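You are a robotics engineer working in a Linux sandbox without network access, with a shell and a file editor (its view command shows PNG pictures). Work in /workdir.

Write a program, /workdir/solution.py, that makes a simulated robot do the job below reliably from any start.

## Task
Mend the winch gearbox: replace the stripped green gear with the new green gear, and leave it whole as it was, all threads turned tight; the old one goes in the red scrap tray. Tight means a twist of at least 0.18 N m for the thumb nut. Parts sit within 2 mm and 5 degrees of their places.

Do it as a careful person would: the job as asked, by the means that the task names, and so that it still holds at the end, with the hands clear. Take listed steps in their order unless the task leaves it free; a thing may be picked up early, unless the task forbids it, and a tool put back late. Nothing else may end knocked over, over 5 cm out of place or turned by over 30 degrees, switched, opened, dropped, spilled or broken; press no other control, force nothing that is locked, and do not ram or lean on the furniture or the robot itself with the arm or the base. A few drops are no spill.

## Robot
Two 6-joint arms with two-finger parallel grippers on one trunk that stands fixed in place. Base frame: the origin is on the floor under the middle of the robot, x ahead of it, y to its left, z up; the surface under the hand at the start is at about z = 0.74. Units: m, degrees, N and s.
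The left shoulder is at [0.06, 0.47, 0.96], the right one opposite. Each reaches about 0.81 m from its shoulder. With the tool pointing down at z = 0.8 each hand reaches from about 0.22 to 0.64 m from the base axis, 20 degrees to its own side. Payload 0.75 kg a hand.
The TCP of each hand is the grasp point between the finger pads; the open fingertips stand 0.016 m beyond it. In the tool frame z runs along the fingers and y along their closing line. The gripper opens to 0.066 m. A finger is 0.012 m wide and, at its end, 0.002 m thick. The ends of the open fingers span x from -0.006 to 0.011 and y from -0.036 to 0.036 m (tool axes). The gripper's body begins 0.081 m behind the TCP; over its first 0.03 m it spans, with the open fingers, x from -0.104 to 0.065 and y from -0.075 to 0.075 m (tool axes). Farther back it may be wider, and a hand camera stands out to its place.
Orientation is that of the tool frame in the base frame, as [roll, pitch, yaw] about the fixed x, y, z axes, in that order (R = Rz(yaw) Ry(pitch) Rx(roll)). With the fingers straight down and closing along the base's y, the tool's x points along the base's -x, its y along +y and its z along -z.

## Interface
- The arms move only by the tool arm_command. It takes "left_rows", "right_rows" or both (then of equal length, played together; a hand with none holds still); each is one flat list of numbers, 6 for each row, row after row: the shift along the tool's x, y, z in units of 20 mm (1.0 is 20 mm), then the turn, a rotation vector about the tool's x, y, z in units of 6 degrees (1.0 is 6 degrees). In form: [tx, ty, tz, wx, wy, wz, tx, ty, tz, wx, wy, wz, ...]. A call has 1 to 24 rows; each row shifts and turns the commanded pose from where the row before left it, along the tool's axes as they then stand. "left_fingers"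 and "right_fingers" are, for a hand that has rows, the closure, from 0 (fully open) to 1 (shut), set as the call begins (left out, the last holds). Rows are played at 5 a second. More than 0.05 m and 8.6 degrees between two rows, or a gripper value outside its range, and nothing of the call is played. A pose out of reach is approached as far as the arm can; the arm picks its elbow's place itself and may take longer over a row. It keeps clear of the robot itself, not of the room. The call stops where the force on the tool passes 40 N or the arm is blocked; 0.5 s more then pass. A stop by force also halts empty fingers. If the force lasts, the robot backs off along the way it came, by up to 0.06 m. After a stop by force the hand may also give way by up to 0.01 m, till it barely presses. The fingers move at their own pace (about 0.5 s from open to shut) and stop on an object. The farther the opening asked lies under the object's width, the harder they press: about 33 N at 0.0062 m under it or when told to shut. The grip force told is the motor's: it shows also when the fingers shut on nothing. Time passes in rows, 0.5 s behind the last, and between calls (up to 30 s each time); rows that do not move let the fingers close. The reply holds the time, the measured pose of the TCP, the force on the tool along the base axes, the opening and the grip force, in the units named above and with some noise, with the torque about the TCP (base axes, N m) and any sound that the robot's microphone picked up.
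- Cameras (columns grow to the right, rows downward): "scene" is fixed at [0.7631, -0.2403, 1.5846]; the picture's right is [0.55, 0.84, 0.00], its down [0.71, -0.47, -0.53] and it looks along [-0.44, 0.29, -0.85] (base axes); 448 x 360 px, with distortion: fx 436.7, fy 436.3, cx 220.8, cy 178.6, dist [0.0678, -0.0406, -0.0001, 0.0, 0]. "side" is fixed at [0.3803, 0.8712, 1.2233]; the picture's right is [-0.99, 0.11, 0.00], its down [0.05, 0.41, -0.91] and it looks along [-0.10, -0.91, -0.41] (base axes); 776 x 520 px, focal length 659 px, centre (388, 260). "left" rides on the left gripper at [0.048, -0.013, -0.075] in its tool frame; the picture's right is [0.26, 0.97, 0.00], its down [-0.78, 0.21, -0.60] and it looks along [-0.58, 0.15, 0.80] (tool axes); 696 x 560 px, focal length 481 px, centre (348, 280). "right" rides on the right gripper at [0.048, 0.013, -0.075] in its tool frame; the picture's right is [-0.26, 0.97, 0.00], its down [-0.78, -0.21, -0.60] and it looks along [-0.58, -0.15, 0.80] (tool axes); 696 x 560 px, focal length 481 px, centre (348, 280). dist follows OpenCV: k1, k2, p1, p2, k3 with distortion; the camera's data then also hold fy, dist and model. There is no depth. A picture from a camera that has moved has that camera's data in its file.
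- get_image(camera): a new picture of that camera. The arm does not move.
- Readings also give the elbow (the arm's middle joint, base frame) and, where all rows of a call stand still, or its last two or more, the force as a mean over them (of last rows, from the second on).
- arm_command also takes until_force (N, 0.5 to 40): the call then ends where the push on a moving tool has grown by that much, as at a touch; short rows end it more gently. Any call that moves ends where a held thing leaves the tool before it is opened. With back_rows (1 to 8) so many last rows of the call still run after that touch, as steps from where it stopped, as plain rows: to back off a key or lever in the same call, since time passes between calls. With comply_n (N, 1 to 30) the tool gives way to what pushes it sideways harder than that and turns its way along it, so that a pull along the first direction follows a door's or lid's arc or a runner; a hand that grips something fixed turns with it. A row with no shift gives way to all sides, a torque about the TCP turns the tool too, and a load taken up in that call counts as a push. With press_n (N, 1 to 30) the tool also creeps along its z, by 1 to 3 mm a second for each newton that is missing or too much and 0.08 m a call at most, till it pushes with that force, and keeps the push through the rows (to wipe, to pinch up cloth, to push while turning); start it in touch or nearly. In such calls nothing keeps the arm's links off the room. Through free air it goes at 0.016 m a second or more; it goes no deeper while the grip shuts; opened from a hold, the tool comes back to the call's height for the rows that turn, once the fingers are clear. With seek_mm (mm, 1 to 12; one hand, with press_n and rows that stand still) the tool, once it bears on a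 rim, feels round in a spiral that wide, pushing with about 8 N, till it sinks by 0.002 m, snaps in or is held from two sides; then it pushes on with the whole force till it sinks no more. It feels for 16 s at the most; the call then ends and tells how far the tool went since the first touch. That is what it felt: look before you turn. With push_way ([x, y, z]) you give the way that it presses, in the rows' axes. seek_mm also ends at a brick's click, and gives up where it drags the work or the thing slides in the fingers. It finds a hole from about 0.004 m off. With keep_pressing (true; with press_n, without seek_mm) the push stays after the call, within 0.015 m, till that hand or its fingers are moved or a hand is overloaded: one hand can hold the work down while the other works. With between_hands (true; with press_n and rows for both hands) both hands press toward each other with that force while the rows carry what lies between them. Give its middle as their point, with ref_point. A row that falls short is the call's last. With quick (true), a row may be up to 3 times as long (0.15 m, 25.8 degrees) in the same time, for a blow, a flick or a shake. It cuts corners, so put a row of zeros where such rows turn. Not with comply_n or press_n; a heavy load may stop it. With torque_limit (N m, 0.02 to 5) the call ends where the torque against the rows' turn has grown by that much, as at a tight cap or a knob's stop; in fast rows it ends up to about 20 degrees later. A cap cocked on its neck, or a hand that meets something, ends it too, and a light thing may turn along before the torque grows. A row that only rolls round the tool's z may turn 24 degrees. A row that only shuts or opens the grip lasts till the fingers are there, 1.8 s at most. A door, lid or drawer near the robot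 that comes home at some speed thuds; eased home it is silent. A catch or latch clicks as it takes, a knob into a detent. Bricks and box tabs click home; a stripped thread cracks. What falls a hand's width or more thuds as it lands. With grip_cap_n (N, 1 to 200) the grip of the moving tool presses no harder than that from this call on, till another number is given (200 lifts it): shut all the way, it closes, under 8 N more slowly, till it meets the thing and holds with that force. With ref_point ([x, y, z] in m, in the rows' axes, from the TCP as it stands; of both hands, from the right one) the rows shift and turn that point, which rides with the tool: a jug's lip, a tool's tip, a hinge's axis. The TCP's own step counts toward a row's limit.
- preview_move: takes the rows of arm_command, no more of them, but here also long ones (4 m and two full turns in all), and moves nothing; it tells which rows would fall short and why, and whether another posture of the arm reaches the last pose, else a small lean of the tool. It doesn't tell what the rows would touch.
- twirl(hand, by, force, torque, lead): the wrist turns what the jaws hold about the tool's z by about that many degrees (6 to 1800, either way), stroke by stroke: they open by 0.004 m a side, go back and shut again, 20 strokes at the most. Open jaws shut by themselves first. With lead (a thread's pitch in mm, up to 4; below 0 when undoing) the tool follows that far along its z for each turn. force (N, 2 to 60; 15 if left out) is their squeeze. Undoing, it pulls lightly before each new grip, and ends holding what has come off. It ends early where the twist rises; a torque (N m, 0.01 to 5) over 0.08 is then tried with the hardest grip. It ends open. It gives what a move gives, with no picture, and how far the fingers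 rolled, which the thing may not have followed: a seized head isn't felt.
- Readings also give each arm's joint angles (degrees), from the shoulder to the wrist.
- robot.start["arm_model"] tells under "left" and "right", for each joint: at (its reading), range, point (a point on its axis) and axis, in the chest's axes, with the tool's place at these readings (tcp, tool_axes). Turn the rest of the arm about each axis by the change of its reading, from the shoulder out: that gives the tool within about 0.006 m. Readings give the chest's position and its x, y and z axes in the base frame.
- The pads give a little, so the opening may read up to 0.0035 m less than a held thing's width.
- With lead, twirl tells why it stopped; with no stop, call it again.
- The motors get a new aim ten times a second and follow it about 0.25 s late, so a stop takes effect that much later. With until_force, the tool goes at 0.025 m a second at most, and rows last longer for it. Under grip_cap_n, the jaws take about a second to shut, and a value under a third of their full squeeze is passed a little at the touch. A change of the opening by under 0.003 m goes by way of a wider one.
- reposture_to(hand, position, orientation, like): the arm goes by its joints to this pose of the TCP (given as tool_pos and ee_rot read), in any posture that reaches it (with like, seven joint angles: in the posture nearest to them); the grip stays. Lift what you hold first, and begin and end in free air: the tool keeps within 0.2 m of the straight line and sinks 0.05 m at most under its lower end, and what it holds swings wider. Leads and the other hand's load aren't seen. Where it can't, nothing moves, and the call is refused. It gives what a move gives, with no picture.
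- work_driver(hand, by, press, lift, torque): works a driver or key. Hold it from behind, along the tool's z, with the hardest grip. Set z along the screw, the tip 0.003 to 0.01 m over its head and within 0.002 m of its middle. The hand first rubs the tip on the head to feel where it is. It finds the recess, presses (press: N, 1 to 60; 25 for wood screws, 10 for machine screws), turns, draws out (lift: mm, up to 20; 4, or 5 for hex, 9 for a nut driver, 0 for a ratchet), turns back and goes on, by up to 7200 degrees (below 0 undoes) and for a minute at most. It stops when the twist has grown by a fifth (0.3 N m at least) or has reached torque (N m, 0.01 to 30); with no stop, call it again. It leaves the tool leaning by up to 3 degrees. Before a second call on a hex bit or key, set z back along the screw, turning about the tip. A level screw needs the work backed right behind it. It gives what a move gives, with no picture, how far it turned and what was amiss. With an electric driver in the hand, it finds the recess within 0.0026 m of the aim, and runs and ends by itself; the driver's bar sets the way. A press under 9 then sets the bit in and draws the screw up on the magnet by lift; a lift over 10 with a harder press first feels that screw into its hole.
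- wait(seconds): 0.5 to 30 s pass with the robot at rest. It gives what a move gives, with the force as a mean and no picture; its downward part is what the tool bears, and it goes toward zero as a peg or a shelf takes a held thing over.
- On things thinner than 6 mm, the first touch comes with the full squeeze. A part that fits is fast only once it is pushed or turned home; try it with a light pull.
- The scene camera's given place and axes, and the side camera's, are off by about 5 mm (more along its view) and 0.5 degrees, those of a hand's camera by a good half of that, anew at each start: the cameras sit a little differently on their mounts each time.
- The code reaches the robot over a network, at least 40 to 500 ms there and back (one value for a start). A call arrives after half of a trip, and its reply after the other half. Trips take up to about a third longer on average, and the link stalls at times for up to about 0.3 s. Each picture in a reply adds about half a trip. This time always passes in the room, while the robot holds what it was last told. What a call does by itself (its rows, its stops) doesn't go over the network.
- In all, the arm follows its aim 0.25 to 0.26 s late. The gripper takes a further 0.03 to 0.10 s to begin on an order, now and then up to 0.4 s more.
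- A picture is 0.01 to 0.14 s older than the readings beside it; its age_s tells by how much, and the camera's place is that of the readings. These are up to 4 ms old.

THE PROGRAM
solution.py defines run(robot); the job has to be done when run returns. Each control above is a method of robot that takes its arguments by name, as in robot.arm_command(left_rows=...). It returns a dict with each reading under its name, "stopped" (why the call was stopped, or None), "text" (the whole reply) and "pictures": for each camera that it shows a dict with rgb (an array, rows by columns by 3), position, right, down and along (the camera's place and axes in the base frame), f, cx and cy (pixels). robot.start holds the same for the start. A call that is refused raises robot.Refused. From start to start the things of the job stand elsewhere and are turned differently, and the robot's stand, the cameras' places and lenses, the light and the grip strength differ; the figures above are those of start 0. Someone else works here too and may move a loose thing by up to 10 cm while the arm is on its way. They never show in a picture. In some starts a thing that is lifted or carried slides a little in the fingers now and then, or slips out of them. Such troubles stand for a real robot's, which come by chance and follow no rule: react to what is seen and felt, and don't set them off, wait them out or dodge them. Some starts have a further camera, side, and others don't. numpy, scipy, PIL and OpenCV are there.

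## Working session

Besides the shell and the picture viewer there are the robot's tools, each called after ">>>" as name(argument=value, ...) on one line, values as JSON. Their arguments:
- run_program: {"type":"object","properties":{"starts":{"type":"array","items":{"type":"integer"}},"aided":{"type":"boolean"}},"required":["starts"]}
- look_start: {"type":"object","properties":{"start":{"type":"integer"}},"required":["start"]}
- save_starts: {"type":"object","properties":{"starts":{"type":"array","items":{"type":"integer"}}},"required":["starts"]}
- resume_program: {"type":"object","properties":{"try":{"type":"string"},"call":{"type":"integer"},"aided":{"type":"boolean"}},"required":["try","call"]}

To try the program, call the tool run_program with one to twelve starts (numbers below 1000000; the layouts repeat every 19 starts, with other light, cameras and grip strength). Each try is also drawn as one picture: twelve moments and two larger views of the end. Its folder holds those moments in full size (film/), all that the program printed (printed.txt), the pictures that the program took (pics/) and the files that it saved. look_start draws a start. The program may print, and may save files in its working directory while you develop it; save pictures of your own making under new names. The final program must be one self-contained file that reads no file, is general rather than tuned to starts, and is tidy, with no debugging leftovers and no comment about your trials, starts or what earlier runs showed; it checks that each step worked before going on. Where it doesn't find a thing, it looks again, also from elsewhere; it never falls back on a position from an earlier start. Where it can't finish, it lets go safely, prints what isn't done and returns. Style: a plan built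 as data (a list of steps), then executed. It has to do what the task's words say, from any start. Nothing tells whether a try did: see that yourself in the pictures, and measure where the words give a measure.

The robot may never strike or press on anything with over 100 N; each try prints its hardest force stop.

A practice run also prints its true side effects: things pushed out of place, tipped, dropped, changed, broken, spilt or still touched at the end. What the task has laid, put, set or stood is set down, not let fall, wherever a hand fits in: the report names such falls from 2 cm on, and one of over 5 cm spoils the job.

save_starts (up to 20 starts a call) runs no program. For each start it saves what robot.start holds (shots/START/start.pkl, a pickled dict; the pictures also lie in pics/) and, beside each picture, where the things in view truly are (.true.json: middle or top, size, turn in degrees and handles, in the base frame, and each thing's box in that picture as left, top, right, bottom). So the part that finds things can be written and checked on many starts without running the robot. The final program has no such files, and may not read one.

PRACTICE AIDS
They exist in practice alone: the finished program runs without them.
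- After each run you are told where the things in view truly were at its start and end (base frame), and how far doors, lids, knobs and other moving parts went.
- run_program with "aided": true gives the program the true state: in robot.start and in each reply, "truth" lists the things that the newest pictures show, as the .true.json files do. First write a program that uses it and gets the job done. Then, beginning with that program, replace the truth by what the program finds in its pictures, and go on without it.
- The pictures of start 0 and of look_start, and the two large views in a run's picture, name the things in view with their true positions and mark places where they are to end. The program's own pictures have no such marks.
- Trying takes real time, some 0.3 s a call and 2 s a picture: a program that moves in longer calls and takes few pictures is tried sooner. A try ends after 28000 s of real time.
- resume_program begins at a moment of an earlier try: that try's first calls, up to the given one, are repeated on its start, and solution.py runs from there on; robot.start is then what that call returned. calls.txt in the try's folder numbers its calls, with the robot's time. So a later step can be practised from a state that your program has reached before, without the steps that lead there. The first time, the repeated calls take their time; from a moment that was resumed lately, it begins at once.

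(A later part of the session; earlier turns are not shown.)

```bash
cd /workdir; cat src/40_arm.py
```

```text
# ---------------------------------------------------------------- arms

class Arm:
    """One arm: its calibrated kinematics, and moves that allow for the joints' friction."""
    JOINTS = [0, 1, 3, 4, 5, 6]
    SOFT = np.array([0.36, 0.36, 0.41, 1.5, 0.8, 4.5]) * DEG      # give for each N m
    SAG = np.array([0, -1.25, -0.55, 0, 0, 0]) * DEG              # give under the arm's own weight
    FRICTION = np.array([0.15, 1.0, 0.35, 0.12, 0.18, 0.13]) * DEG
    FELT = np.diag(np.array([0.13, 0.28, 0.3, 0.18, 0.26, 0.3]) * DEG) ** 2
    REACH = 597.0                                                 # from shoulder to wrist, the elbow still bent
    # Calibration: joint offsets, base shift, sag of shoulder and elbow, twist of the camera's mount.
    PRIOR = np.r_[np.array([1.5, 1.0, 1.0, 3.0, 2.0, 3.0]) * DEG, 4, 4, 4, 0.6 * DEG, 0.6 * DEG,
                  3, 3, 3, np.full(3, 0.3 * DEG)]

    def __init__(self, robot, name, values):
        self.robot, self.name, self.values = robot, name, values
        start = robot.start
        model = start["arm_model"][name]
        chest = np.round(1000 * np.asarray(start["chest position"]))
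        self.home = np.array(model["at"])[self.JOINTS] * DEG
        self.limits = np.array(model["range"])[self.JOINTS] * DEG
        self.points = 1000 * np.array(model["point"])[self.JOINTS] + chest
        self.axes = unit(np.array(model["axis"])[self.JOINTS])
        self.home_tool = frame(Rotation.from_matrix(np.array(model["tool_axes"]).T).as_matrix(),
                               1000 * np.array(model["tcp"]) + chest)
        self.shoulder = self.points[1]
        self.side = np.sign(self.shoulder[1])
        self.spin = np.sign(self.axes[5] @ self.home_tool[:3, 2])
        self.mount = inv(self.home_tool) @ View(start["pictures"][name]).pose
        self.nudge = np.zeros(3)
        self.holding = None
        self.take(start)
        self.feel()

    # ---- kinematics

    def chain(self, angles):
        """The tool's pose for these angles, with a point on each joint's axis and that axis."""
        motion, points, axes = np.eye(4), [], []
        for point, axis, turn in zip(self.points, self.axes, angles - self.home):
            points.append(apply(motion, point))
            axes.append(motion[:3, :3] @ axis)
            motion = motion @ twist(np.r_[0, 0, 0, axis * turn], point)
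        return motion @ self.home_tool, np.array(points), np.array(axes)

    def jacobian(self, angles, at=None):
        pose, points, axes = self.chain(angles)
        return np.vstack([np.cross(axes, (pose[:3, 3] if at is None else at) - points).T, axes.T])

    def loads(self, angles):
        """How far the whole arm's and the forearm's weight hang out, against their usual share."""
        upper, fore = np.sin(angles[1] + 0.2), np.sin(angles[1] + angles[2])
        return np.array([0.6 * upper + 0.4 * fore, fore]) - (0.8, 1.0)

    def true_angles(self, angles):
        return angles + self.values[:6] + np.r_[0, self.values[9:11] * self.loads(angles), 0, 0, 0]

    def tool_at(self, angles):
        return shifted(self.chain(self.true_angles(angles))[0], self.values[6:9] + self.nudge)

    def tool(self):
        """Where the tool truly is."""
        return self.tool_at(self.angles)

    def slopes_at(self, angles, point):
        """The twist about a point for each radian of the joints."""
        return self.jacobian(self.true_angles(angles), point - self.values[6:9])

    def camera_in_tool(self):
        return twist(self.values[11:], np.zeros(3)) @ self.mount

    def camera(self):
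        return self.tool() @ self.camera_in_tool()

    def camera_slopes(self, pivot):
        """The camera's twist about pivot for each unit of the calibration values."""
        tool, joints = self.tool(), self.slopes_at(self.angles, pivot)
        mount = lever(pivot - tool[:3, 3]) @ np.kron(np.eye(2), tool[:3, :3])
        return np.c_[joints, np.eye(6)[:, :3], joints[:, 1:3] * self.loads(self.angles), mount]

    def solve(self, pose, seed=None):
        """The joint readings at which the tool truly has that pose, or None."""
        angles = (self.seed_for(pose) if seed is None else seed).copy()
        for _ in range(60):
            now = self.tool_at(angles)
            error = untwist(pose @ inv(now), now[:3, 3])
            if np.abs(error * (1, 1, 1, 200, 200, 200)).max() < 0.01:
                inside = (angles > self.limits[:, 0] + 2 * DEG).all() and (angles < self.limits[:, 1] - 2 * DEG).all()
                return angles if inside else None
            step = np.linalg.lstsq(self.jacobian(self.true_angles(angles)), error, rcond=None)[0]
            angles += step * min(1, 0.25 / np.abs(step).max())
            angles[2] = max(angles[2], 16 * DEG)
        return None

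    def seed_for(self, pose):
        outward = self.outward(pose[:3, 3] - 200 * pose[:3, 2])
        return np.array([-self.side * outward, 25, 80, 0, 70, self.side * self.roll_at(pose)]) * DEG

    def roll_at(self, pose):
        """How far the hand faces to the left of straight out."""
        return wrap(azimuth(np.cross(pose[:3, 1], UP)) - self.outward(pose[:3, 3]))

    def stretch(self, pose):
        """The distance from the shoulder to the wrist with the tool at that pose."""
        return np.linalg.norm(pose[:3, 3] - 200 * pose[:3, 2] - self.shoulder - self.values[6:9])

    def wrist_bend(self, pose):
        """The angle between the forearm and the tool at that pose; near zero, the wrist loses a direction."""
        upper, fore = (np.linalg.norm(self.points[a] - self.points[b]) for a, b in ((1, 2), (2, 4)))
        line = pose[:3, 3] - 200 * pose[:3, 2] - self.shoulder
        drop = np.arccos(np.clip((fore ** 2 + line @ line - upper ** 2) / (2 * fore * np.linalg.norm(line)), -1, 1))
        return tilt(pose, rot(unit(np.cross(UP, line)) * drop) @ unit(line))

    def outward(self, point):
        return azimuth(point - self.shoulder)

    def distance(self, point):
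        return np.linalg.norm((point - self.shoulder)[:2])

    def leaning(self, pose, point=TIPS):
        """The pose, leaning outward about a point of the tool as far as it must to be in reach."""
        pivot = apply(pose, point)
        for lean in range(46):
            leant = turned(pose, np.cross(heading(self.outward(pivot)), UP) * lean, pivot)
            if self.stretch(leant) < self.REACH:
                return leant
        raise Trouble(f"{np.round(pivot)} is out of the {self.name} hand's reach")

    def down(self):
        """Straight down, in the axes of the rows."""
        lower = self.angles - np.linalg.solve(self.slopes_at(self.angles, self.tool()[:3, 3]), np.r_[UP, 0, 0, 0])
        return unit((inv(self.chain(self.angles)[0]) @ self.chain(lower)[0])[:3, 3])

    # ---- readings and pictures

    def take(self, reply):
        """Reads a reply; the rounded joint angles are refined by the tool's pose."""
        read = {key[len(self.name) + 1:]: value for key, value in reply.items() if key.startswith(self.name + "_")}
        pose = frame(Rotation.from_euler("xyz", read["ee_rot"], degrees=True).as_matrix(),
                     1000 * np.array(read["tool_pos"]))
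        angles = np.array(read["joint angles"])[self.JOINTS] * DEG
        now, weights = self.chain(angles)[0], 1 / np.repeat([0.1, 0.04 * DEG], 3)
        rows = np.vstack([self.jacobian(angles) * weights[:, None], np.eye(6) / (0.035 * DEG)])
        error = np.r_[untwist(pose @ inv(now), now[:3, 3]) * weights, np.zeros(6)]
        self.angles = angles + np.linalg.lstsq(rows, error, rcond=None)[0]
        self.opening, self.squeeze = 1000 * read["width"], read["finger_force"]
        self.force, self.torque = np.array(read["force"]), np.array(read["ft_torque"])
        self.stopped = reply.get("stopped")

    def weights(self, angles):
        """How heavily each joint is loaded by the arm itself."""
        return np.r_[1, np.maximum(self.loads(angles) + (0.8, 1.0), 0.25), 1, 1, 1]

    def felt_lead(self):
        """How far each joint's command lies ahead of the joint, judged by the motors' torque."""
        _, points, axes = self.chain(self.angles)
        torques = np.cross(axes, points[4] - points) @ self.force / 1000 + axes @ self.torque
        return self.SAG * self.weights(self.angles) - self.SOFT * torques

    def feel(self, command=None):
        """Keeps track of the command, which is never told: by the rows sent, if any, and by the torques."""
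        slopes, doubt = self.jacobian(self.angles, self.shoulder), self.FELT
        if command is None:
            self.lead, self.slack = self.felt_lead(), np.zeros(6)
        else:
            doubt = np.linalg.solve(slopes, np.linalg.solve(slopes, self.lead_doubt).T) + self.FELT / 100
            gain = doubt @ np.linalg.inv(doubt + self.FELT)
            change = gain @ (self.felt_lead() - command + self.angles)
            self.lead, self.slack, doubt = command - self.angles + change, self.slack + change, doubt - gain @ doubt
        self.lead_doubt = slopes @ doubt @ slopes.T

    def band(self, angles):
        """The middle and the half width of the leads at which each joint sticks."""
        return self.SAG * self.weights(angles) + self.slack, self.FRICTION * self.weights(angles)

    def picture(self):
        """A new picture from this hand."""
        return self.place_view(View(self.robot.get_image(camera=self.name)["pictures"][self.name]))

    def place_view(self, view):
        """Gives the view the camera's calibrated pose and masks the fingers."""
        view.pose = self.camera()
        view.free[:] = 1
        view.mask_fingers(inv(self.camera_in_tool()), self.opening)
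        return view

    # ---- moves

    def send(self, rows, command, opening=None, **options):
        """Plays rows that end at this joint command; tells whether all were played."""
        if opening is not None:
            options[self.name + "_fingers"] = float(np.clip(1 - opening / 66, 0, 1))
        for first in range(0, len(rows), 24):
            flat = [float(value) for row in rows[first:first + 24] for value in row / (20, 20, 20, *[6 * DEG] * 3)]
            self.take(self.robot.arm_command(**{self.name + "_rows": flat}, **options))
            if self.stopped:
                break
        self.feel(None if self.stopped else command)
        return not self.stopped

    def play(self, commands, **options):
        """Sends joint commands as rows."""
        poses = [self.chain(command)[0] for command in [self.angles + self.lead] + commands]
        rows = []
        for a, b in zip(poses, poses[1:]):
            whole = untwist(inv(a) @ b, np.zeros(3))
            pieces = int(max(np.linalg.norm(whole[:3]) / 48, np.linalg.norm(whole[3:]) / DEG / 8.4)) + 1
            rows += [np.r_[rot(-whole[3:] * piece / pieces) @ whole[:3], whole[3:]] / pieces for piece in range(pieces)]
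        return self.send(rows, commands[-1], **options)

    def follow(self, path, rest=0, free=True, **options):
        """Takes the joints through these angles, leading each by its friction.

        If free, nothing should be in the way, and what a fine move leaves over is allowed for in the next.
        """
        fine = np.abs(path[-1] - self.angles).max() < 8 * DEG
        self.slack *= fine
        middle, half = self.band(self.angles)
        commands, last, ways, sides = [], self.angles, np.zeros(6), np.clip((self.lead - middle) / half, -1, 1)
        for angles in path:
            ways = np.where(np.abs(angles - last) > 0.012 * DEG, np.sign(angles - last), ways)
            middle, half = self.band(angles)
            lead = middle + half * np.where(ways, ways, sides)
            if not commands and np.abs(lead - self.lead).max() > 0.4 * DEG:
                commands.append(last + lead)
            commands.append(angles + lead)
            last = angles
        if not self.play(commands + commands[-1:] * rest, **options) and free:
            raise Trouble(f"the {self.name} hand was stopped")
        if free and fine:
            middle, half = self.band(self.angles)
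            change = np.clip((self.lead - middle - half * ways) * np.abs(ways), -0.6 * DEG, 0.6 * DEG)
            self.slack = np.clip(self.slack + 0.5 * change, -0.9 * DEG, 0.9 * DEG)

    def path_to(self, poses, pace, swing=7.0):
        """Joint angles along straight lines through these poses, at up to pace mm and swing degrees a row."""
        path, angles, start = [], self.angles, self.tool()
        for pose in poses:
            end = self.solve(pose)
            if end is None:
                raise Trouble(f"the {self.name} hand cannot reach {np.round(pose[:3, 3])}")
            whole = untwist(pose @ inv(start), start[:3, 3])
            turn = max(np.linalg.norm(whole[3:]), abs(end[5] - angles[5])) / DEG
            rows = int(1.25 * max(np.linalg.norm(whole[:3]) / pace, turn / swing)) + 1
            shares = np.arange(1, rows + 1) / rows
            for share in 0.5 * shares + 0.25 * (1 - np.cos(np.pi * shares)):
                blend = angles + share * (end - angles)
                solved = self.solve(frame(self.tool_at(blend)[:3, :3], start[:3, 3] + share * whole[:3]), blend)
                path.append(blend if solved is None else solved)
            angles, start = end, pose
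        return path

    def go(self, *poses, pace=None, rest=1, **options):
        """Moves through free air."""
        self.follow(self.path_to(poses, pace or (22 if self.holding else 36)), rest, **options)

    def miss(self, pose, point=TIPS):
        """How far a point of the tool is from where that pose would have it."""
        return apply(pose, point) - apply(self.tool(), point)

    def aim(self, pose, point=TIPS, within=0.8, height=1.5, turn=3.0):
        """Corrects what a move left over, by the wrist where it can; tells whether the tool is nearly there."""
        for tries_left in range(5, -1, -1):
            miss = np.r_[self.miss(pose, point), rotvec((pose @ inv(self.tool()))[:3, :3])[2]]
            high, beside = abs(miss[2]) > height, np.linalg.norm(miss[:2])
            if not tries_left or (beside < within and not high and abs(miss[3]) < turn * DEG):
                return beside < within + 1.5 and abs(miss[2]) < height + 1.5
            slopes = self.slopes_at(self.angles, apply(self.tool(), point))[[0, 1, 2, 5]]
            rows, joints = ([0, 1, 2, 3], [1, 3, 4, 5]) if high else ([0, 1, 3], [3, 4, 5])
            step = np.zeros(6)
            step[joints] = np.linalg.solve(slopes[rows][:, joints], miss[rows])
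            tilted = (self.tool_at(self.angles + step) @ inv(pose))[2, 2] < np.cos(1.5 * DEG)
            whole = self.solve(pose, self.angles) if tilted else None
            step = step if whole is None else whole - self.angles
            if np.abs(step).max() > 15 * DEG:
                return False
            self.follow([self.angles + step], rest=1)

    def sink(self, by):
        """Goes slowly down; where something is in the way, the soft joints press on it."""
        self.go(shifted(self.tool(), -UP * by), pace=2.5, free=False)

    def press(self, force, point, turns=(0, 0), circle=0.0, **options):
        """Presses straight down, while a point of the tool turns about the vertical or goes round a small circle."""
        down = self.down()
        rows = [np.r_[0, 0, 0, down * turn / 6] for turn in turns]
        if circle:
            across = unit(np.cross(down, Y))
            ring = [circle * min(k / 10, 1, (20 - k) / 2) * rot(down * k * 45 * DEG) @ across for k in range(21)]
            rows = [np.r_[step / 20, 0, 0, 0] for step in np.diff(ring, axis=0)]
        self.take(self.robot.arm_command(**{self.name + "_rows": np.ravel(rows).tolist()}, press_n=force,
                                         push_way=down.tolist(), ref_point=(point / 1000).tolist(), **options))
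        self.feel()

    def turn(self, by, pivot, rise=0.0):
        """Turns the hand to the left about the vertical: by the wrist alone unless the hand leans."""
        start = self.tool()
        if tilt(start, -UP) < 12:
            count, axis = int(abs(by) / 23.5) + 1, -np.eye(6)[5] * by * DEG
            self.send([axis / count] * count, self.angles + self.lead + self.spin * axis)
        else:
            path = [self.angles]
            for share in np.linspace(0, 1, int(abs(by) / 6) + 3)[1:]:
                path.append(self.solve(shifted(turned(start, UP * by * share, pivot), UP * rise * share), path[-1]))
                if path[-1] is None:
                    raise Trouble(f"the {self.name} hand cannot swing that far")
            self.follow(path[1:], free=False)
        if self.stopped:
            raise Trouble(f"the {self.name} hand was stopped as it turned")

    def release(self, opening):
        """Takes the strain off the joints, so that the hand does not jump, and opens the fingers."""
        self.slack *= 0
        self.play([self.angles + self.band(self.angles)[0]] * 2)
        self.fingers(opening)

    def fingers(self, opening):
        """Sets the opening and waits for the fingers."""
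        self.send([np.zeros(6)], self.angles + self.lead, opening)
```

```bash
cd /workdir; cat src/50_bench.py src/60_look.py
```

```text
# ---------------------------------------------------------------- the bench: what is where

class Bench:
    """Knows where the arms and the parts are.

    One Kalman filter holds both arms' calibration and the place (x, y, yaw) of the gearbox, which stands loose.
    """
    SCATTER = spread(0.3, 0.14)       # what the calibration leaves unexplained

    def __init__(self, robot):
        self.robot = robot
        self.state = np.zeros(37)
        self.covariance = np.diag(np.r_[Arm.PRIOR, Arm.PRIOR, 0, 0, 0] ** 2)
        self.slots = {"left": slice(0, 17), "right": slice(17, 34)}
        self.arms = [Arm(robot, name, self.state[slot]) for name, slot in self.slots.items()]
        self.parts = make_parts()
        self.tray = self.parts["scrap tray"]
        self.bare, self.mapped, self.table_edge = np.zeros(GRID.shape[:2]), np.zeros(GRID.shape[:2]), 0.0

    # ---- places

    @property
    def box(self):
        return upright((*self.state[34:36], TABLE), self.state[36] / DEG)

    def seat(self, part):
        return self.box @ part.seat

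    def holder(self, part):
        return part.hand.tool() if part.hand else self.box if part.mounted else np.eye(4)

    def pose_of(self, part):
        return self.holder(part) @ part.place

    def put(self, part, pose, hand=None, mounted=False):
        """Notes where a part is and what it moves with."""
        for arm in self.arms:
            arm.holding = part if arm is hand else None if arm.holding is part else arm.holding
        part.hand, part.mounted = hand, mounted
        part.place = inv(self.holder(part)) @ pose

    def off_seat(self, part):
        """The part's pose against its seat."""
        return inv(self.seat(part)) @ self.pose_of(part)

    def rise(self, part):
        return self.off_seat(part)[2, 3]

    def known(self, but=None):
        return [part for part in self.parts.values() if part.place is not None and part is not but]

    def nearest_arm(self, pose):
        return min(self.arms, key=lambda arm: arm.distance(pose[:3, 3]))

    # ---- the filter

    def doubt_box(self, shift, turn):
        self.covariance[34:, 34:] += np.diag([shift, shift, turn * DEG]) ** 2

    def update(self, mismatch, noise):
        """Iterated Kalman update; mismatch() gives measured minus expected, and its slopes by the state."""
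        before = self.state.copy()
        for _ in range(3):
            error, slopes = mismatch()
            gain = self.covariance @ slopes.T @ np.linalg.inv(slopes @ self.covariance @ slopes.T + noise)
            self.state[:] = before + gain @ (error + slopes @ (self.state - before))
        kept = np.eye(37) - gain @ slopes
        self.covariance = kept @ self.covariance @ kept.T + gain @ noise @ gain.T

    def learn_mount(self, arm, view):
        """Finds how the camera sits on the gripper from the fingers' outlines."""
        view.free[:] = 1
        six, information, share = fit_fingers(view, inv(arm.mount), arm.opening)
        say("mount", arm.name, six[:3], "share %.2f" % share)
        if share > 0.45:
            noise = np.linalg.inv(information + np.diag([0.01] * 3 + [100] * 3)) + spread(0.15, 0.05)
            self.update(lambda: (-six - arm.values[11:], np.eye(37)[self.slots[arm.name]][11:]), 3 * noise)

    def sight_slopes(self, arm, pivot):
        """The camera's twist against the gearbox for each unit of the state."""
        slopes = np.zeros((6, 37))
        slopes[:, self.slots[arm.name]] = arm.camera_slopes(pivot)
        slopes[:, 34:] = -lever(pivot - self.box[:3, 3])[:, [0, 1, 5]]
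        return slopes

    # ---- reading pictures

    def in_camera(self, view, parts):
        return [(part, inv(view.pose) @ self.pose_of(part)) for part in parts]

    def fit_box(self, arm, view, pivot, doubt, without=None):
        """Lays the gearbox on a hand's picture; doubt is the covariance of its twist about pivot, in the room."""
        fixed = [part for part in self.known(without) if part.mounted]
        others = [part for part in self.known() if part.hand is arm or part is without]
        axes = np.kron(np.eye(2), view.pose[:3, :3])
        return Fit(view, self.in_camera(view, fixed), self.in_camera(view, others), apply(inv(view.pose), pivot),
                   axes.T @ doubt @ axes).run()

    def box_rise(self, arm, view, part):
        """How far the gearbox is off the table where a part has its seat."""
        point = self.seat(part)[:3, 3]
        fit = self.fit_box(arm, view, point, spread((3, 3, 8), (1, 2.5, 1), self.box[:3, :3]), part)
        note("box rise " + arm.name, view, fit, untwist(view.pose @ fit.motion @ inv(view.pose), point))
        return (apply(view.pose @ fit.motion @ inv(view.pose), point) - point)[2]

    def sight(self, arm, view, without=None):
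        """Fits the gearbox in a hand's picture and updates the filter; tells whether it was seen well."""
        along = np.clip(apply(inv(self.box), arm.tool()[:3, 3])[0], -100, 100)
        pivot, axes = apply(self.box, (along, 0, 80)), np.kron(np.eye(2), view.pose[:3, :3])
        slopes = self.sight_slopes(arm, pivot)
        fit = self.fit_box(arm, view, pivot, slopes @ self.covariance @ slopes.T + 4 * self.SCATTER, without)
        note("sight " + arm.name, view, fit, untwist(view.pose @ inv(fit.motion) @ inv(view.pose), pivot))
        if fit.score < 0.26 or fit.count < 50:
            return False
        seen = inv(self.box) @ view.pose @ inv(fit.motion)
        noise = np.linalg.inv(axes @ fit.information @ axes.T / 4 + 1e-6 * np.eye(6)) + self.SCATTER

        def mismatch():
            return untwist(self.box @ seen @ inv(arm.camera()), pivot), self.sight_slopes(arm, pivot)

        arm.nudge = np.zeros(3)
        error = mismatch()[0]
        surprise = error @ np.linalg.solve(slopes @ self.covariance @ slopes.T + noise, error)
        say("      surprise %.1f" % surprise, "box", self.state[34:36], "%.1f" % (self.state[36] / DEG))
        if surprise > 80:
            return False
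        self.update(mismatch, noise)
        arm.nudge = (self.SCATTER @ np.linalg.solve(noise, mismatch()[0]))[:3]
        arm.place_view(view)
        return True

    def measure(self, view, part, guess, shift, turn, depth=0.0):
        """Fits one part near a guess of its pose; gives the pose and how well it suits the picture.

        The guess may be off by shift and turn along the part's axes, and by depth along the line of sight.
        """
        pose = inv(view.pose) @ guess
        others = [other for other in self.known(part) if other.seat is not None]
        pivot = apply(pose, UP * (part.height - part.bite / 2) if part.hand else part.middle)
        doubt = spread(shift, turn, pose[:3, :3])
        doubt[:3, :3] += np.outer(unit(pivot), unit(pivot)) * depth ** 2
        fit = Fit(view, [(part, pose)], self.in_camera(view, others), pivot, doubt).run(teeth=False)
        found = view.pose @ fit.motion @ pose
        note("measure " + part.name, view, fit, untwist(found @ inv(guess), apply(guess, UP * part.height / 2)))
        return found, fit.score * min(fit.count / 40, 1)

    def measure_loose(self, view, part, guess, shift, turn):
        """Fits a part that lies about: flat on the table, unless the picture speaks against that."""
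        pose, score = self.measure(view, part, guess, shift, turn if part.toothed else turn / 3, 2 + turn / 2)
        if part.lowest(pose) < TABLE:
            pose = dropped(view, part, pose)
        if tilt(pose) < 4 and pose[2, 3] < TABLE + 5 if part.toothed else tilt(pose) < 50:
            flat = self.measure(view, part, dropped(view, part, levelled(pose)), (2, 2, 1.5), (0.5, 0.5, 2))
            if flat[1] > 0.72 * score:
                return flat
        return pose, score

    def guesses(self, view, part, near):
        """For each place at which a picture may show a loose part, the poses that it may have."""
        if part is self.tray:
            return [[pose] for pose in find_tray(view)]
        if part.round:
            return find_round(view, part, self.box)
        heights = (TABLE, TABLE + 88) if apart(near, self.box) < 150 else (TABLE,)
        return [[pose @ upright((0, 0, 0), 180 * (pose[:3, 0] @ part.place[:3, 0] < 0))]
                for height in heights for pose in find_bar(view, part, height)]

    def taken(self, part, pose):
        """Tells whether a part's twin is known to be at that pose."""
        return any(apart(pose, self.pose_of(other)) < part.radius for other in self.known(part)
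                   if other.colour == part.colour and other.width == part.width)

    def search(self, view, part, near):
        """Looks for a loose part all over a hand's picture; gives its pose or None."""
        places = sorted(self.guesses(view, part, near), key=lambda poses: apart(poses[0], near))[:6]
        for poses in places + [[near]] * (near is part.place):
            pose = max((self.measure_loose(view, part, pose, shift, 10) for pose in poses
                        for shift in ((1.5, 6) if part.toothed else (6,))), key=itemgetter(1))[0]
            turns = [upright((0, 0, 0), yaw) for yaw in range(0, 360, 30 if part.worn else 360)]
            pose = max((self.measure(view, part, pose @ turn, 1, 1) for turn in turns), key=itemgetter(1))[0]
            pose, score = self.measure_loose(view, part, pose, 1.5, 3)
            if score > (0.29 if part.toothed or part is self.tray else 0.34) and not self.taken(part, pose):
                return pose
        return None

    def map_table(self, view):
        bare, seen = bare_table(view)
        self.bare += bare * seen
        self.mapped += seen
        note_map(self, view, bare, seen)

    def spoil(self, part, spot):
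        """Strikes a spot off the map of the bare table."""
        self.bare[np.linalg.norm(GRID - spot[:3, 3], axis=2) < part.radius] = 0

    # ---- choosing grips and spots

    def awkwardness(self, arm, part, tools, rise):
        """For each pose of the tool, how hard it is to hold a part there and rise higher; inf if out of reach."""
        stretches = np.array([max(arm.stretch(tool), arm.stretch(shifted(tool, UP * rise))) for tool in tools])
        rolls = np.abs([arm.roll_at(tool) for tool in tools])
        costs = rolls / 45 + np.maximum(stretches - 578, 0) / 5 + np.array([tilt(tool, -UP) for tool in tools]) / 8
        bends = np.array([arm.wrist_bend(tool) for tool in tools])
        costs += np.maximum(35 - bends, 0) / 3
        costs[(stretches > arm.REACH - 3) | (rolls > 140) | (bends < 12)] = np.inf
        usable = np.isfinite(costs)
        if usable.any():
            hand = hand_points(part.width + 14)
            points = np.vstack([apply(tool, hand) for tool in np.array(tools)[usable]])
            for other in self.known(part):
                gaps = other.gap(apply(inv(self.pose_of(other)), points)).reshape(-1, len(hand)).min(1)
                costs[usable] += np.maximum(8 - gaps, 0) ** 2 / 10
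            costs[usable] += np.maximum(TABLE + 2 - points[:, 2].reshape(-1, len(hand)).min(1), 0) ** 2
        return costs

    def headroom(self, part, pose):
        """How far above that pose the hand must be able to take the part."""
        return part.post - part.seat[2, 3] + 25 if apart(pose, self.seat(part)) < 5 else 30

    def turning_cost(self, part, pose):
        """What speaks against bringing a part there turned round: the bar should go back as it was."""
        return 8.0 * (not part.round and apart(pose, self.seat(part)) < 5)

    def choose_grip(self, arm, part, poses, leans=range(0, 28, 3)):
        """The grip on a part at the first pose that serves the others too, and its cost."""
        best = (np.inf, None)
        for lean in leans:
            if lean / 6 < best[0]:
                grips = [part.grip(yaw, lean) for yaw in part.yaws]
                costs = [self.awkwardness(arm, part, [pose @ grip for grip in grips], self.headroom(part, pose))
                         for pose in poses]
                total = costs[0] + sum(np.minimum(later, later.min() + self.turning_cost(part, pose))
                                       for later, pose in zip(costs[1:], poses[1:]))
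                best = min(best, (lean / 6 + total.min(), grips[total.argmin()]), key=itemgetter(0))
        return best

    def choose_rim_grip(self, arm, part):
        """The grip on the rim of a toppled part from which it can be tipped farthest toward upright, and its cost."""
        ways = [azimuth(part.place[:3, 2])] if tilt(part.place) < 165 else range(0, 360, 30)
        options = [(way + flip, lean if flip else -lean) for way in ways for flip in (0, 180) for lean in (35, 28, 10)]
        tools = [frame(hand_down(*option), apply(part.place, part.middle)) @ frame(at=(-3, 0, -11)) for option in options]
        costs = self.awkwardness(arm, part, tools, 35) + [35 - abs(lean) for _, lean in options]
        return costs.min(), inv(part.place) @ tools[costs.argmin()] if np.isfinite(costs.min()) else None

    def choose_yaw(self, part, pose, tipped=np.eye(4)):
        """The turn about the vertical at which the held part is best brought to that pose, or None."""
        turns = [upright((0, 0, 0), yaw) @ tipped for yaw in part.yaws]
        tools = [pose @ turn @ inv(part.place) for turn in turns]
        costs = self.awkwardness(part.hand, part, tools, self.headroom(part, pose) - 15)
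        costs[1:] += self.turning_cost(part, pose)
        return turns[costs.argmin()] if np.isfinite(costs.min()) else None

    def free_spots(self, part, arms):
        """Poses on the bare table, with room round them and handy for these arms, the best first."""
        free = (self.bare > 0.55 * self.mapped) & (GRID[..., 0] > self.table_edge)
        gaps = {other: other.gap(apply(inv(self.pose_of(other)), GRID.reshape(-1, 3))).reshape(free.shape)
                for other in self.known(part)}
        gaps[self.tray] = np.abs(apply(inv(self.tray.place), GRID)).max(2) - 60
        free &= np.min(list(gaps.values()), 0) > 4
        room = 4 * cv2.distanceTransform(np.pad(free, 1).astype(np.uint8), cv2.DIST_L2, 3)[1:-1, 1:-1]
        from_box = gaps[self.parts["case"]]
        costs = from_box / 120 + np.maximum(80 - from_box, 0) / 15 + np.maximum(300 - GRID[..., 0], 0) / 15
        costs += np.maximum(GRID[..., 0] - self.table_edge - 130, 0) * np.abs(GRID[..., 1]) / 10000
        for arm in arms:
            distance = np.linalg.norm((GRID - arm.shoulder)[..., :2], axis=2)
            costs += (np.maximum(distance - 480, 0) / 70) ** 2 + np.maximum(290 - distance, 0) / 12
        spots = []
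        for yaw in (0,) if part.round else range(0, 180, 15):
            line = np.zeros((61, 61), np.uint8)
            end = np.round(heading(yaw)[1::-1] * (0 if part.round else part.length / 4)).astype(int)
            cv2.line(line, (30 - end).tolist(), (30 + end).tolist(), 1)
            space = cv2.erode(room, line, borderValue=0) - part.radius
            total = np.where(space > 10, costs + np.maximum(55 - space, 0) / 8, np.inf)[::4, ::4].ravel()
            spots += [(total[cell], upright(GRID[::4, ::4].reshape(-1, 3)[cell], yaw))
                      for cell in total.argsort()[:30] if np.isfinite(total[cell])]
        return [spot for _, spot in sorted(spots, key=itemgetter(0))]

# ---------------------------------------------------------------- getting about and looking

class Lookout(Bench):
    """Moves the hands about and keeps the bench up to date by looking."""
    CARRY = TABLE + 114.0             # height of the lowest point of the hand and its load on the way
    PLAY = 2.6                        # a part that seems less high than this over its seat is down

    def raised(self, arm, pose):
        """The pose, lifted to carrying height if it is lower."""
        points = np.vstack([TIPS] + ([apply(arm.holding.place, arm.holding.corners)] if arm.holding else []))
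        return shifted(pose, UP * max(self.CARRY - apply(pose, points)[:, 2].min(), 0))

    def park(self, arm):
        spot = frame(hand_down(0), arm.shoulder + (250, 0, 50))
        if np.linalg.norm((arm.tool() - spot)[:3, 3]) > 40:
            self.travel(arm, spot, alone=False)

    def travel(self, arm, pose, alone=True, **options):
        """Takes the hand to a pose: up, across and down, the other hand being out of the way."""
        for other in self.arms:
            if alone and other is not arm:
                self.park(other)
        now, way = arm.tool(), []
        if apart(pose, now) > 15 or np.linalg.norm(rotvec((pose @ inv(now))[:3, :3])) > 12 * DEG:
            way = [arm.leaning(self.raised(arm, end)) for end in (now, pose)
                   if self.raised(arm, end)[2, 3] > end[2, 3] + 4]
        arm.go(*way, pose, **options)

    def view_of(self, arm, point, distance=280, turn=0.0, lean=0.0):
        """Takes a picture in which the point lies between the fingertips, or beyond what they hold."""
        ray = unit(np.array([-0.5, 0.14 * arm.side, 0.86]))
        if arm.holding:
            ray, distance, turn = rot(-Y * 20 * DEG) @ ray, distance + 50, 70 * arm.side
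        straight = hand_down(arm.outward(point) + turn, lean)
        axis = np.cross(heading(arm.outward(point)), UP) * DEG
        for extra in range(0, 50, 2):
            rotation, way = rot(axis * extra) @ straight, rot(axis * extra / 2) @ straight @ ray
            pose = self.raised(arm, frame(rotation, point - distance * way - rotation @ arm.mount[:3, 3]))
            if arm.stretch(pose) < arm.REACH - 8:
                break
        self.travel(arm, pose, opening=None if arm.holding else 66)
        return arm.picture()

    def fixed_views(self):
        """New pictures from the cameras that stand in the room."""
        for name in ("scene", "side"):
            if name in self.robot.start["pictures"]:
                yield View(self.robot.get_image(camera=name)["pictures"][name])

    def overviews(self):
        """Pictures of the whole table, the cheapest first."""
        yield from self.fixed_views()
        for arm in self.arms:
            self.park(arm)
        yield from self.fixed_views()
        for aside in (60, 260, 460):
            for arm in self.arms:
                yield self.view_of(arm, np.array([400, aside * arm.side, TABLE]), 380)

    def find_box(self, arm=None):
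        """Finds the gearbox anew."""
        for view in self.overviews():
            pose = find_gearbox(view, self.parts.values())
            for _ in range(2):
                if pose is not None:
                    self.state[34:] = *pose[:2, 3], azimuth(pose[:3, 0]) * DEG
                    self.covariance[34:], self.covariance[:, 34:] = 0, 0
                    self.doubt_box(14, 6)
                    viewer = arm or self.nearest_arm(pose)
                    close = self.view_of(viewer, apply(pose, UP * 60), 260)
                    if self.sight(viewer, close):
                        return
                    pose = find_gearbox(close, self.parts.values())
        raise Trouble("the gearbox is not to be seen")

    def look(self, arm, without=None, view=None):
        """Brings the gearbox's place up to date by a picture of it; gives that picture."""
        view = view or arm.picture()
        for shift, turn in ((1.5, 0.7), (8, 4)):
            self.doubt_box(shift, turn)
            if self.sight(arm, view, without):
                return view
        raise Moved("the gearbox is no longer where it was")

    def calibrate(self, arm):
        """Gets to know an arm by looking at the gearbox from several sides."""
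        good = 0
        for along, distance, turn, lean in ((0, 250, 0, 0), (-50, 200, 60, 12), (50, 200, -60, 12), (0, 180, 0, 0),
                                            (0, 220, 30, 0), (0, 220, -30, 0)):
            if good < 4:
                view = self.view_of(arm, apply(self.box, (along, 0, 70)), distance, turn, lean)
                self.learn_mount(arm, view)
                good += self.sight(arm, arm.place_view(view))
                self.map_table(view)
        if good < 3:
            raise Trouble(f"the {arm.name} camera does not show the gearbox well")

    def survey(self):
        """Finds the gearbox, the tray and the bare table, and calibrates the arms."""
        for arm in self.arms:
            self.learn_mount(arm, View(self.robot.start["pictures"][arm.name]))
        self.find_box()
        for arm in sorted(self.arms, key=lambda arm: arm.distance(self.box[:3, 3])):
            self.calibrate(arm)
            for aside in (140, 330, 500):
                self.map_table(self.view_of(arm, np.array([390, aside * arm.side, TABLE]), 360))
        self.locate(self.tray)
        standing = np.vstack([apply(self.pose_of(part), part.corners) for part in (self.parts["case"], self.tray)])
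        self.table_edge = find_table_edge(View(self.robot.start["pictures"]["scene"]), standing[:, 0].min())

    def likely_places(self, part):
        """Where to look for a loose part, the likeliest first."""
        last = part.place
        if last is not None:
            yield last
        if part.colour not in (None, "black"):
            for view in self.fixed_views():
                for middle, area in blobs(view, view.colour(part.colour), TABLE + 15)[:4]:
                    pose = upright(middle - UP * 15)
                    if 0.6 < area / part.radius ** 2 < 8 and apart(pose, self.box) > 70 and not self.taken(part, pose):
                        yield pose
        if last is not None:
            for angle in range(0, 360, 90):
                yield shifted(last, 110 * heading(angle))
        for aside in (80, -80, 240, -240, 400, -400, 560, -560):
            yield upright((400, aside, TABLE))

    def locate(self, part):
        """Finds a loose part with a hand's camera."""
        for near in self.likely_places(part):
            at = np.r_[max(near[0, 3], 300), near[1, 3], TABLE]
            pose = self.search(self.view_of(self.nearest_arm(near), at), part, near)
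            if pose is not None:
                return self.put(part, pose)
        raise Trouble(f"the {part.name} is not to be seen")

    def check_hold(self, part, view):
        """Measures how a part sits in the fingers."""
        arm = part.hand
        if arm.opening < part.width - 5:
            raise Trouble(f"the {part.name} is not in the fingers")
        pose, score = self.measure(view, part, self.pose_of(part), 1.5, 2.5)
        if score < 0.36:
            slid = self.measure(view, part, self.pose_of(part), 4, 8)
            pose, score = slid if slid[1] > score + 0.04 else (pose, score)
        if score < 0.23:
            raise Trouble(f"the {part.name} does not show in the fingers")
        self.put(part, pose, arm)
        say("      in hand", part.place[:3, 3], part.place[:3, 2] / DEG, "open %.1f" % arm.opening, rel(self, part))

    def check_mounted(self, part, view):
        """Measures how a part sits on its post, if it is there; tells whether it is down on its seat."""
        pose, score = self.measure(view, part, self.pose_of(part), (1, 1, 3), 1.5)
        found = score > 0.23 and apart(pose, self.seat(part)) < 3
        if found:
            off = inv(self.seat(part)) @ pose
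            pose = self.measure(view, part, shifted(pose, -self.box[:3, :2] @ off[:2, 3]), (0.15, 0.15, 2), 1)[0]
        self.put(part, pose if found else self.pose_of(part), mounted=found)
        say("      mounted", found, rel(self, part))
        if found and self.rise(part) < self.PLAY:
            part.place = upright(part.seat[:3, 3], azimuth(part.place[:3, 0]))
        return found and self.rise(part) < self.PLAY

    def inspect(self, part):
        """Looks whether a part that was lost or let go over the gearbox is on its post."""
        arm, yaw = self.nearest_arm(self.seat(part)), azimuth(self.off_seat(part)[:3, 0])
        view = self.look(arm, part, self.view_of(arm, self.seat(part)[:3, 3], 190))
        found = [self.measure(view, part, self.seat(part) @ upright(UP * rise, yaw), (1, 1, 3), 1.5)
                 for rise in range(0, int(part.post - part.seat[2, 3]) + 3, 8)]
        self.put(part, max(found, key=lambda item: item[1] * (apart(item[0], self.seat(part)) < 3))[0])
        return self.check_mounted(part, view)
```

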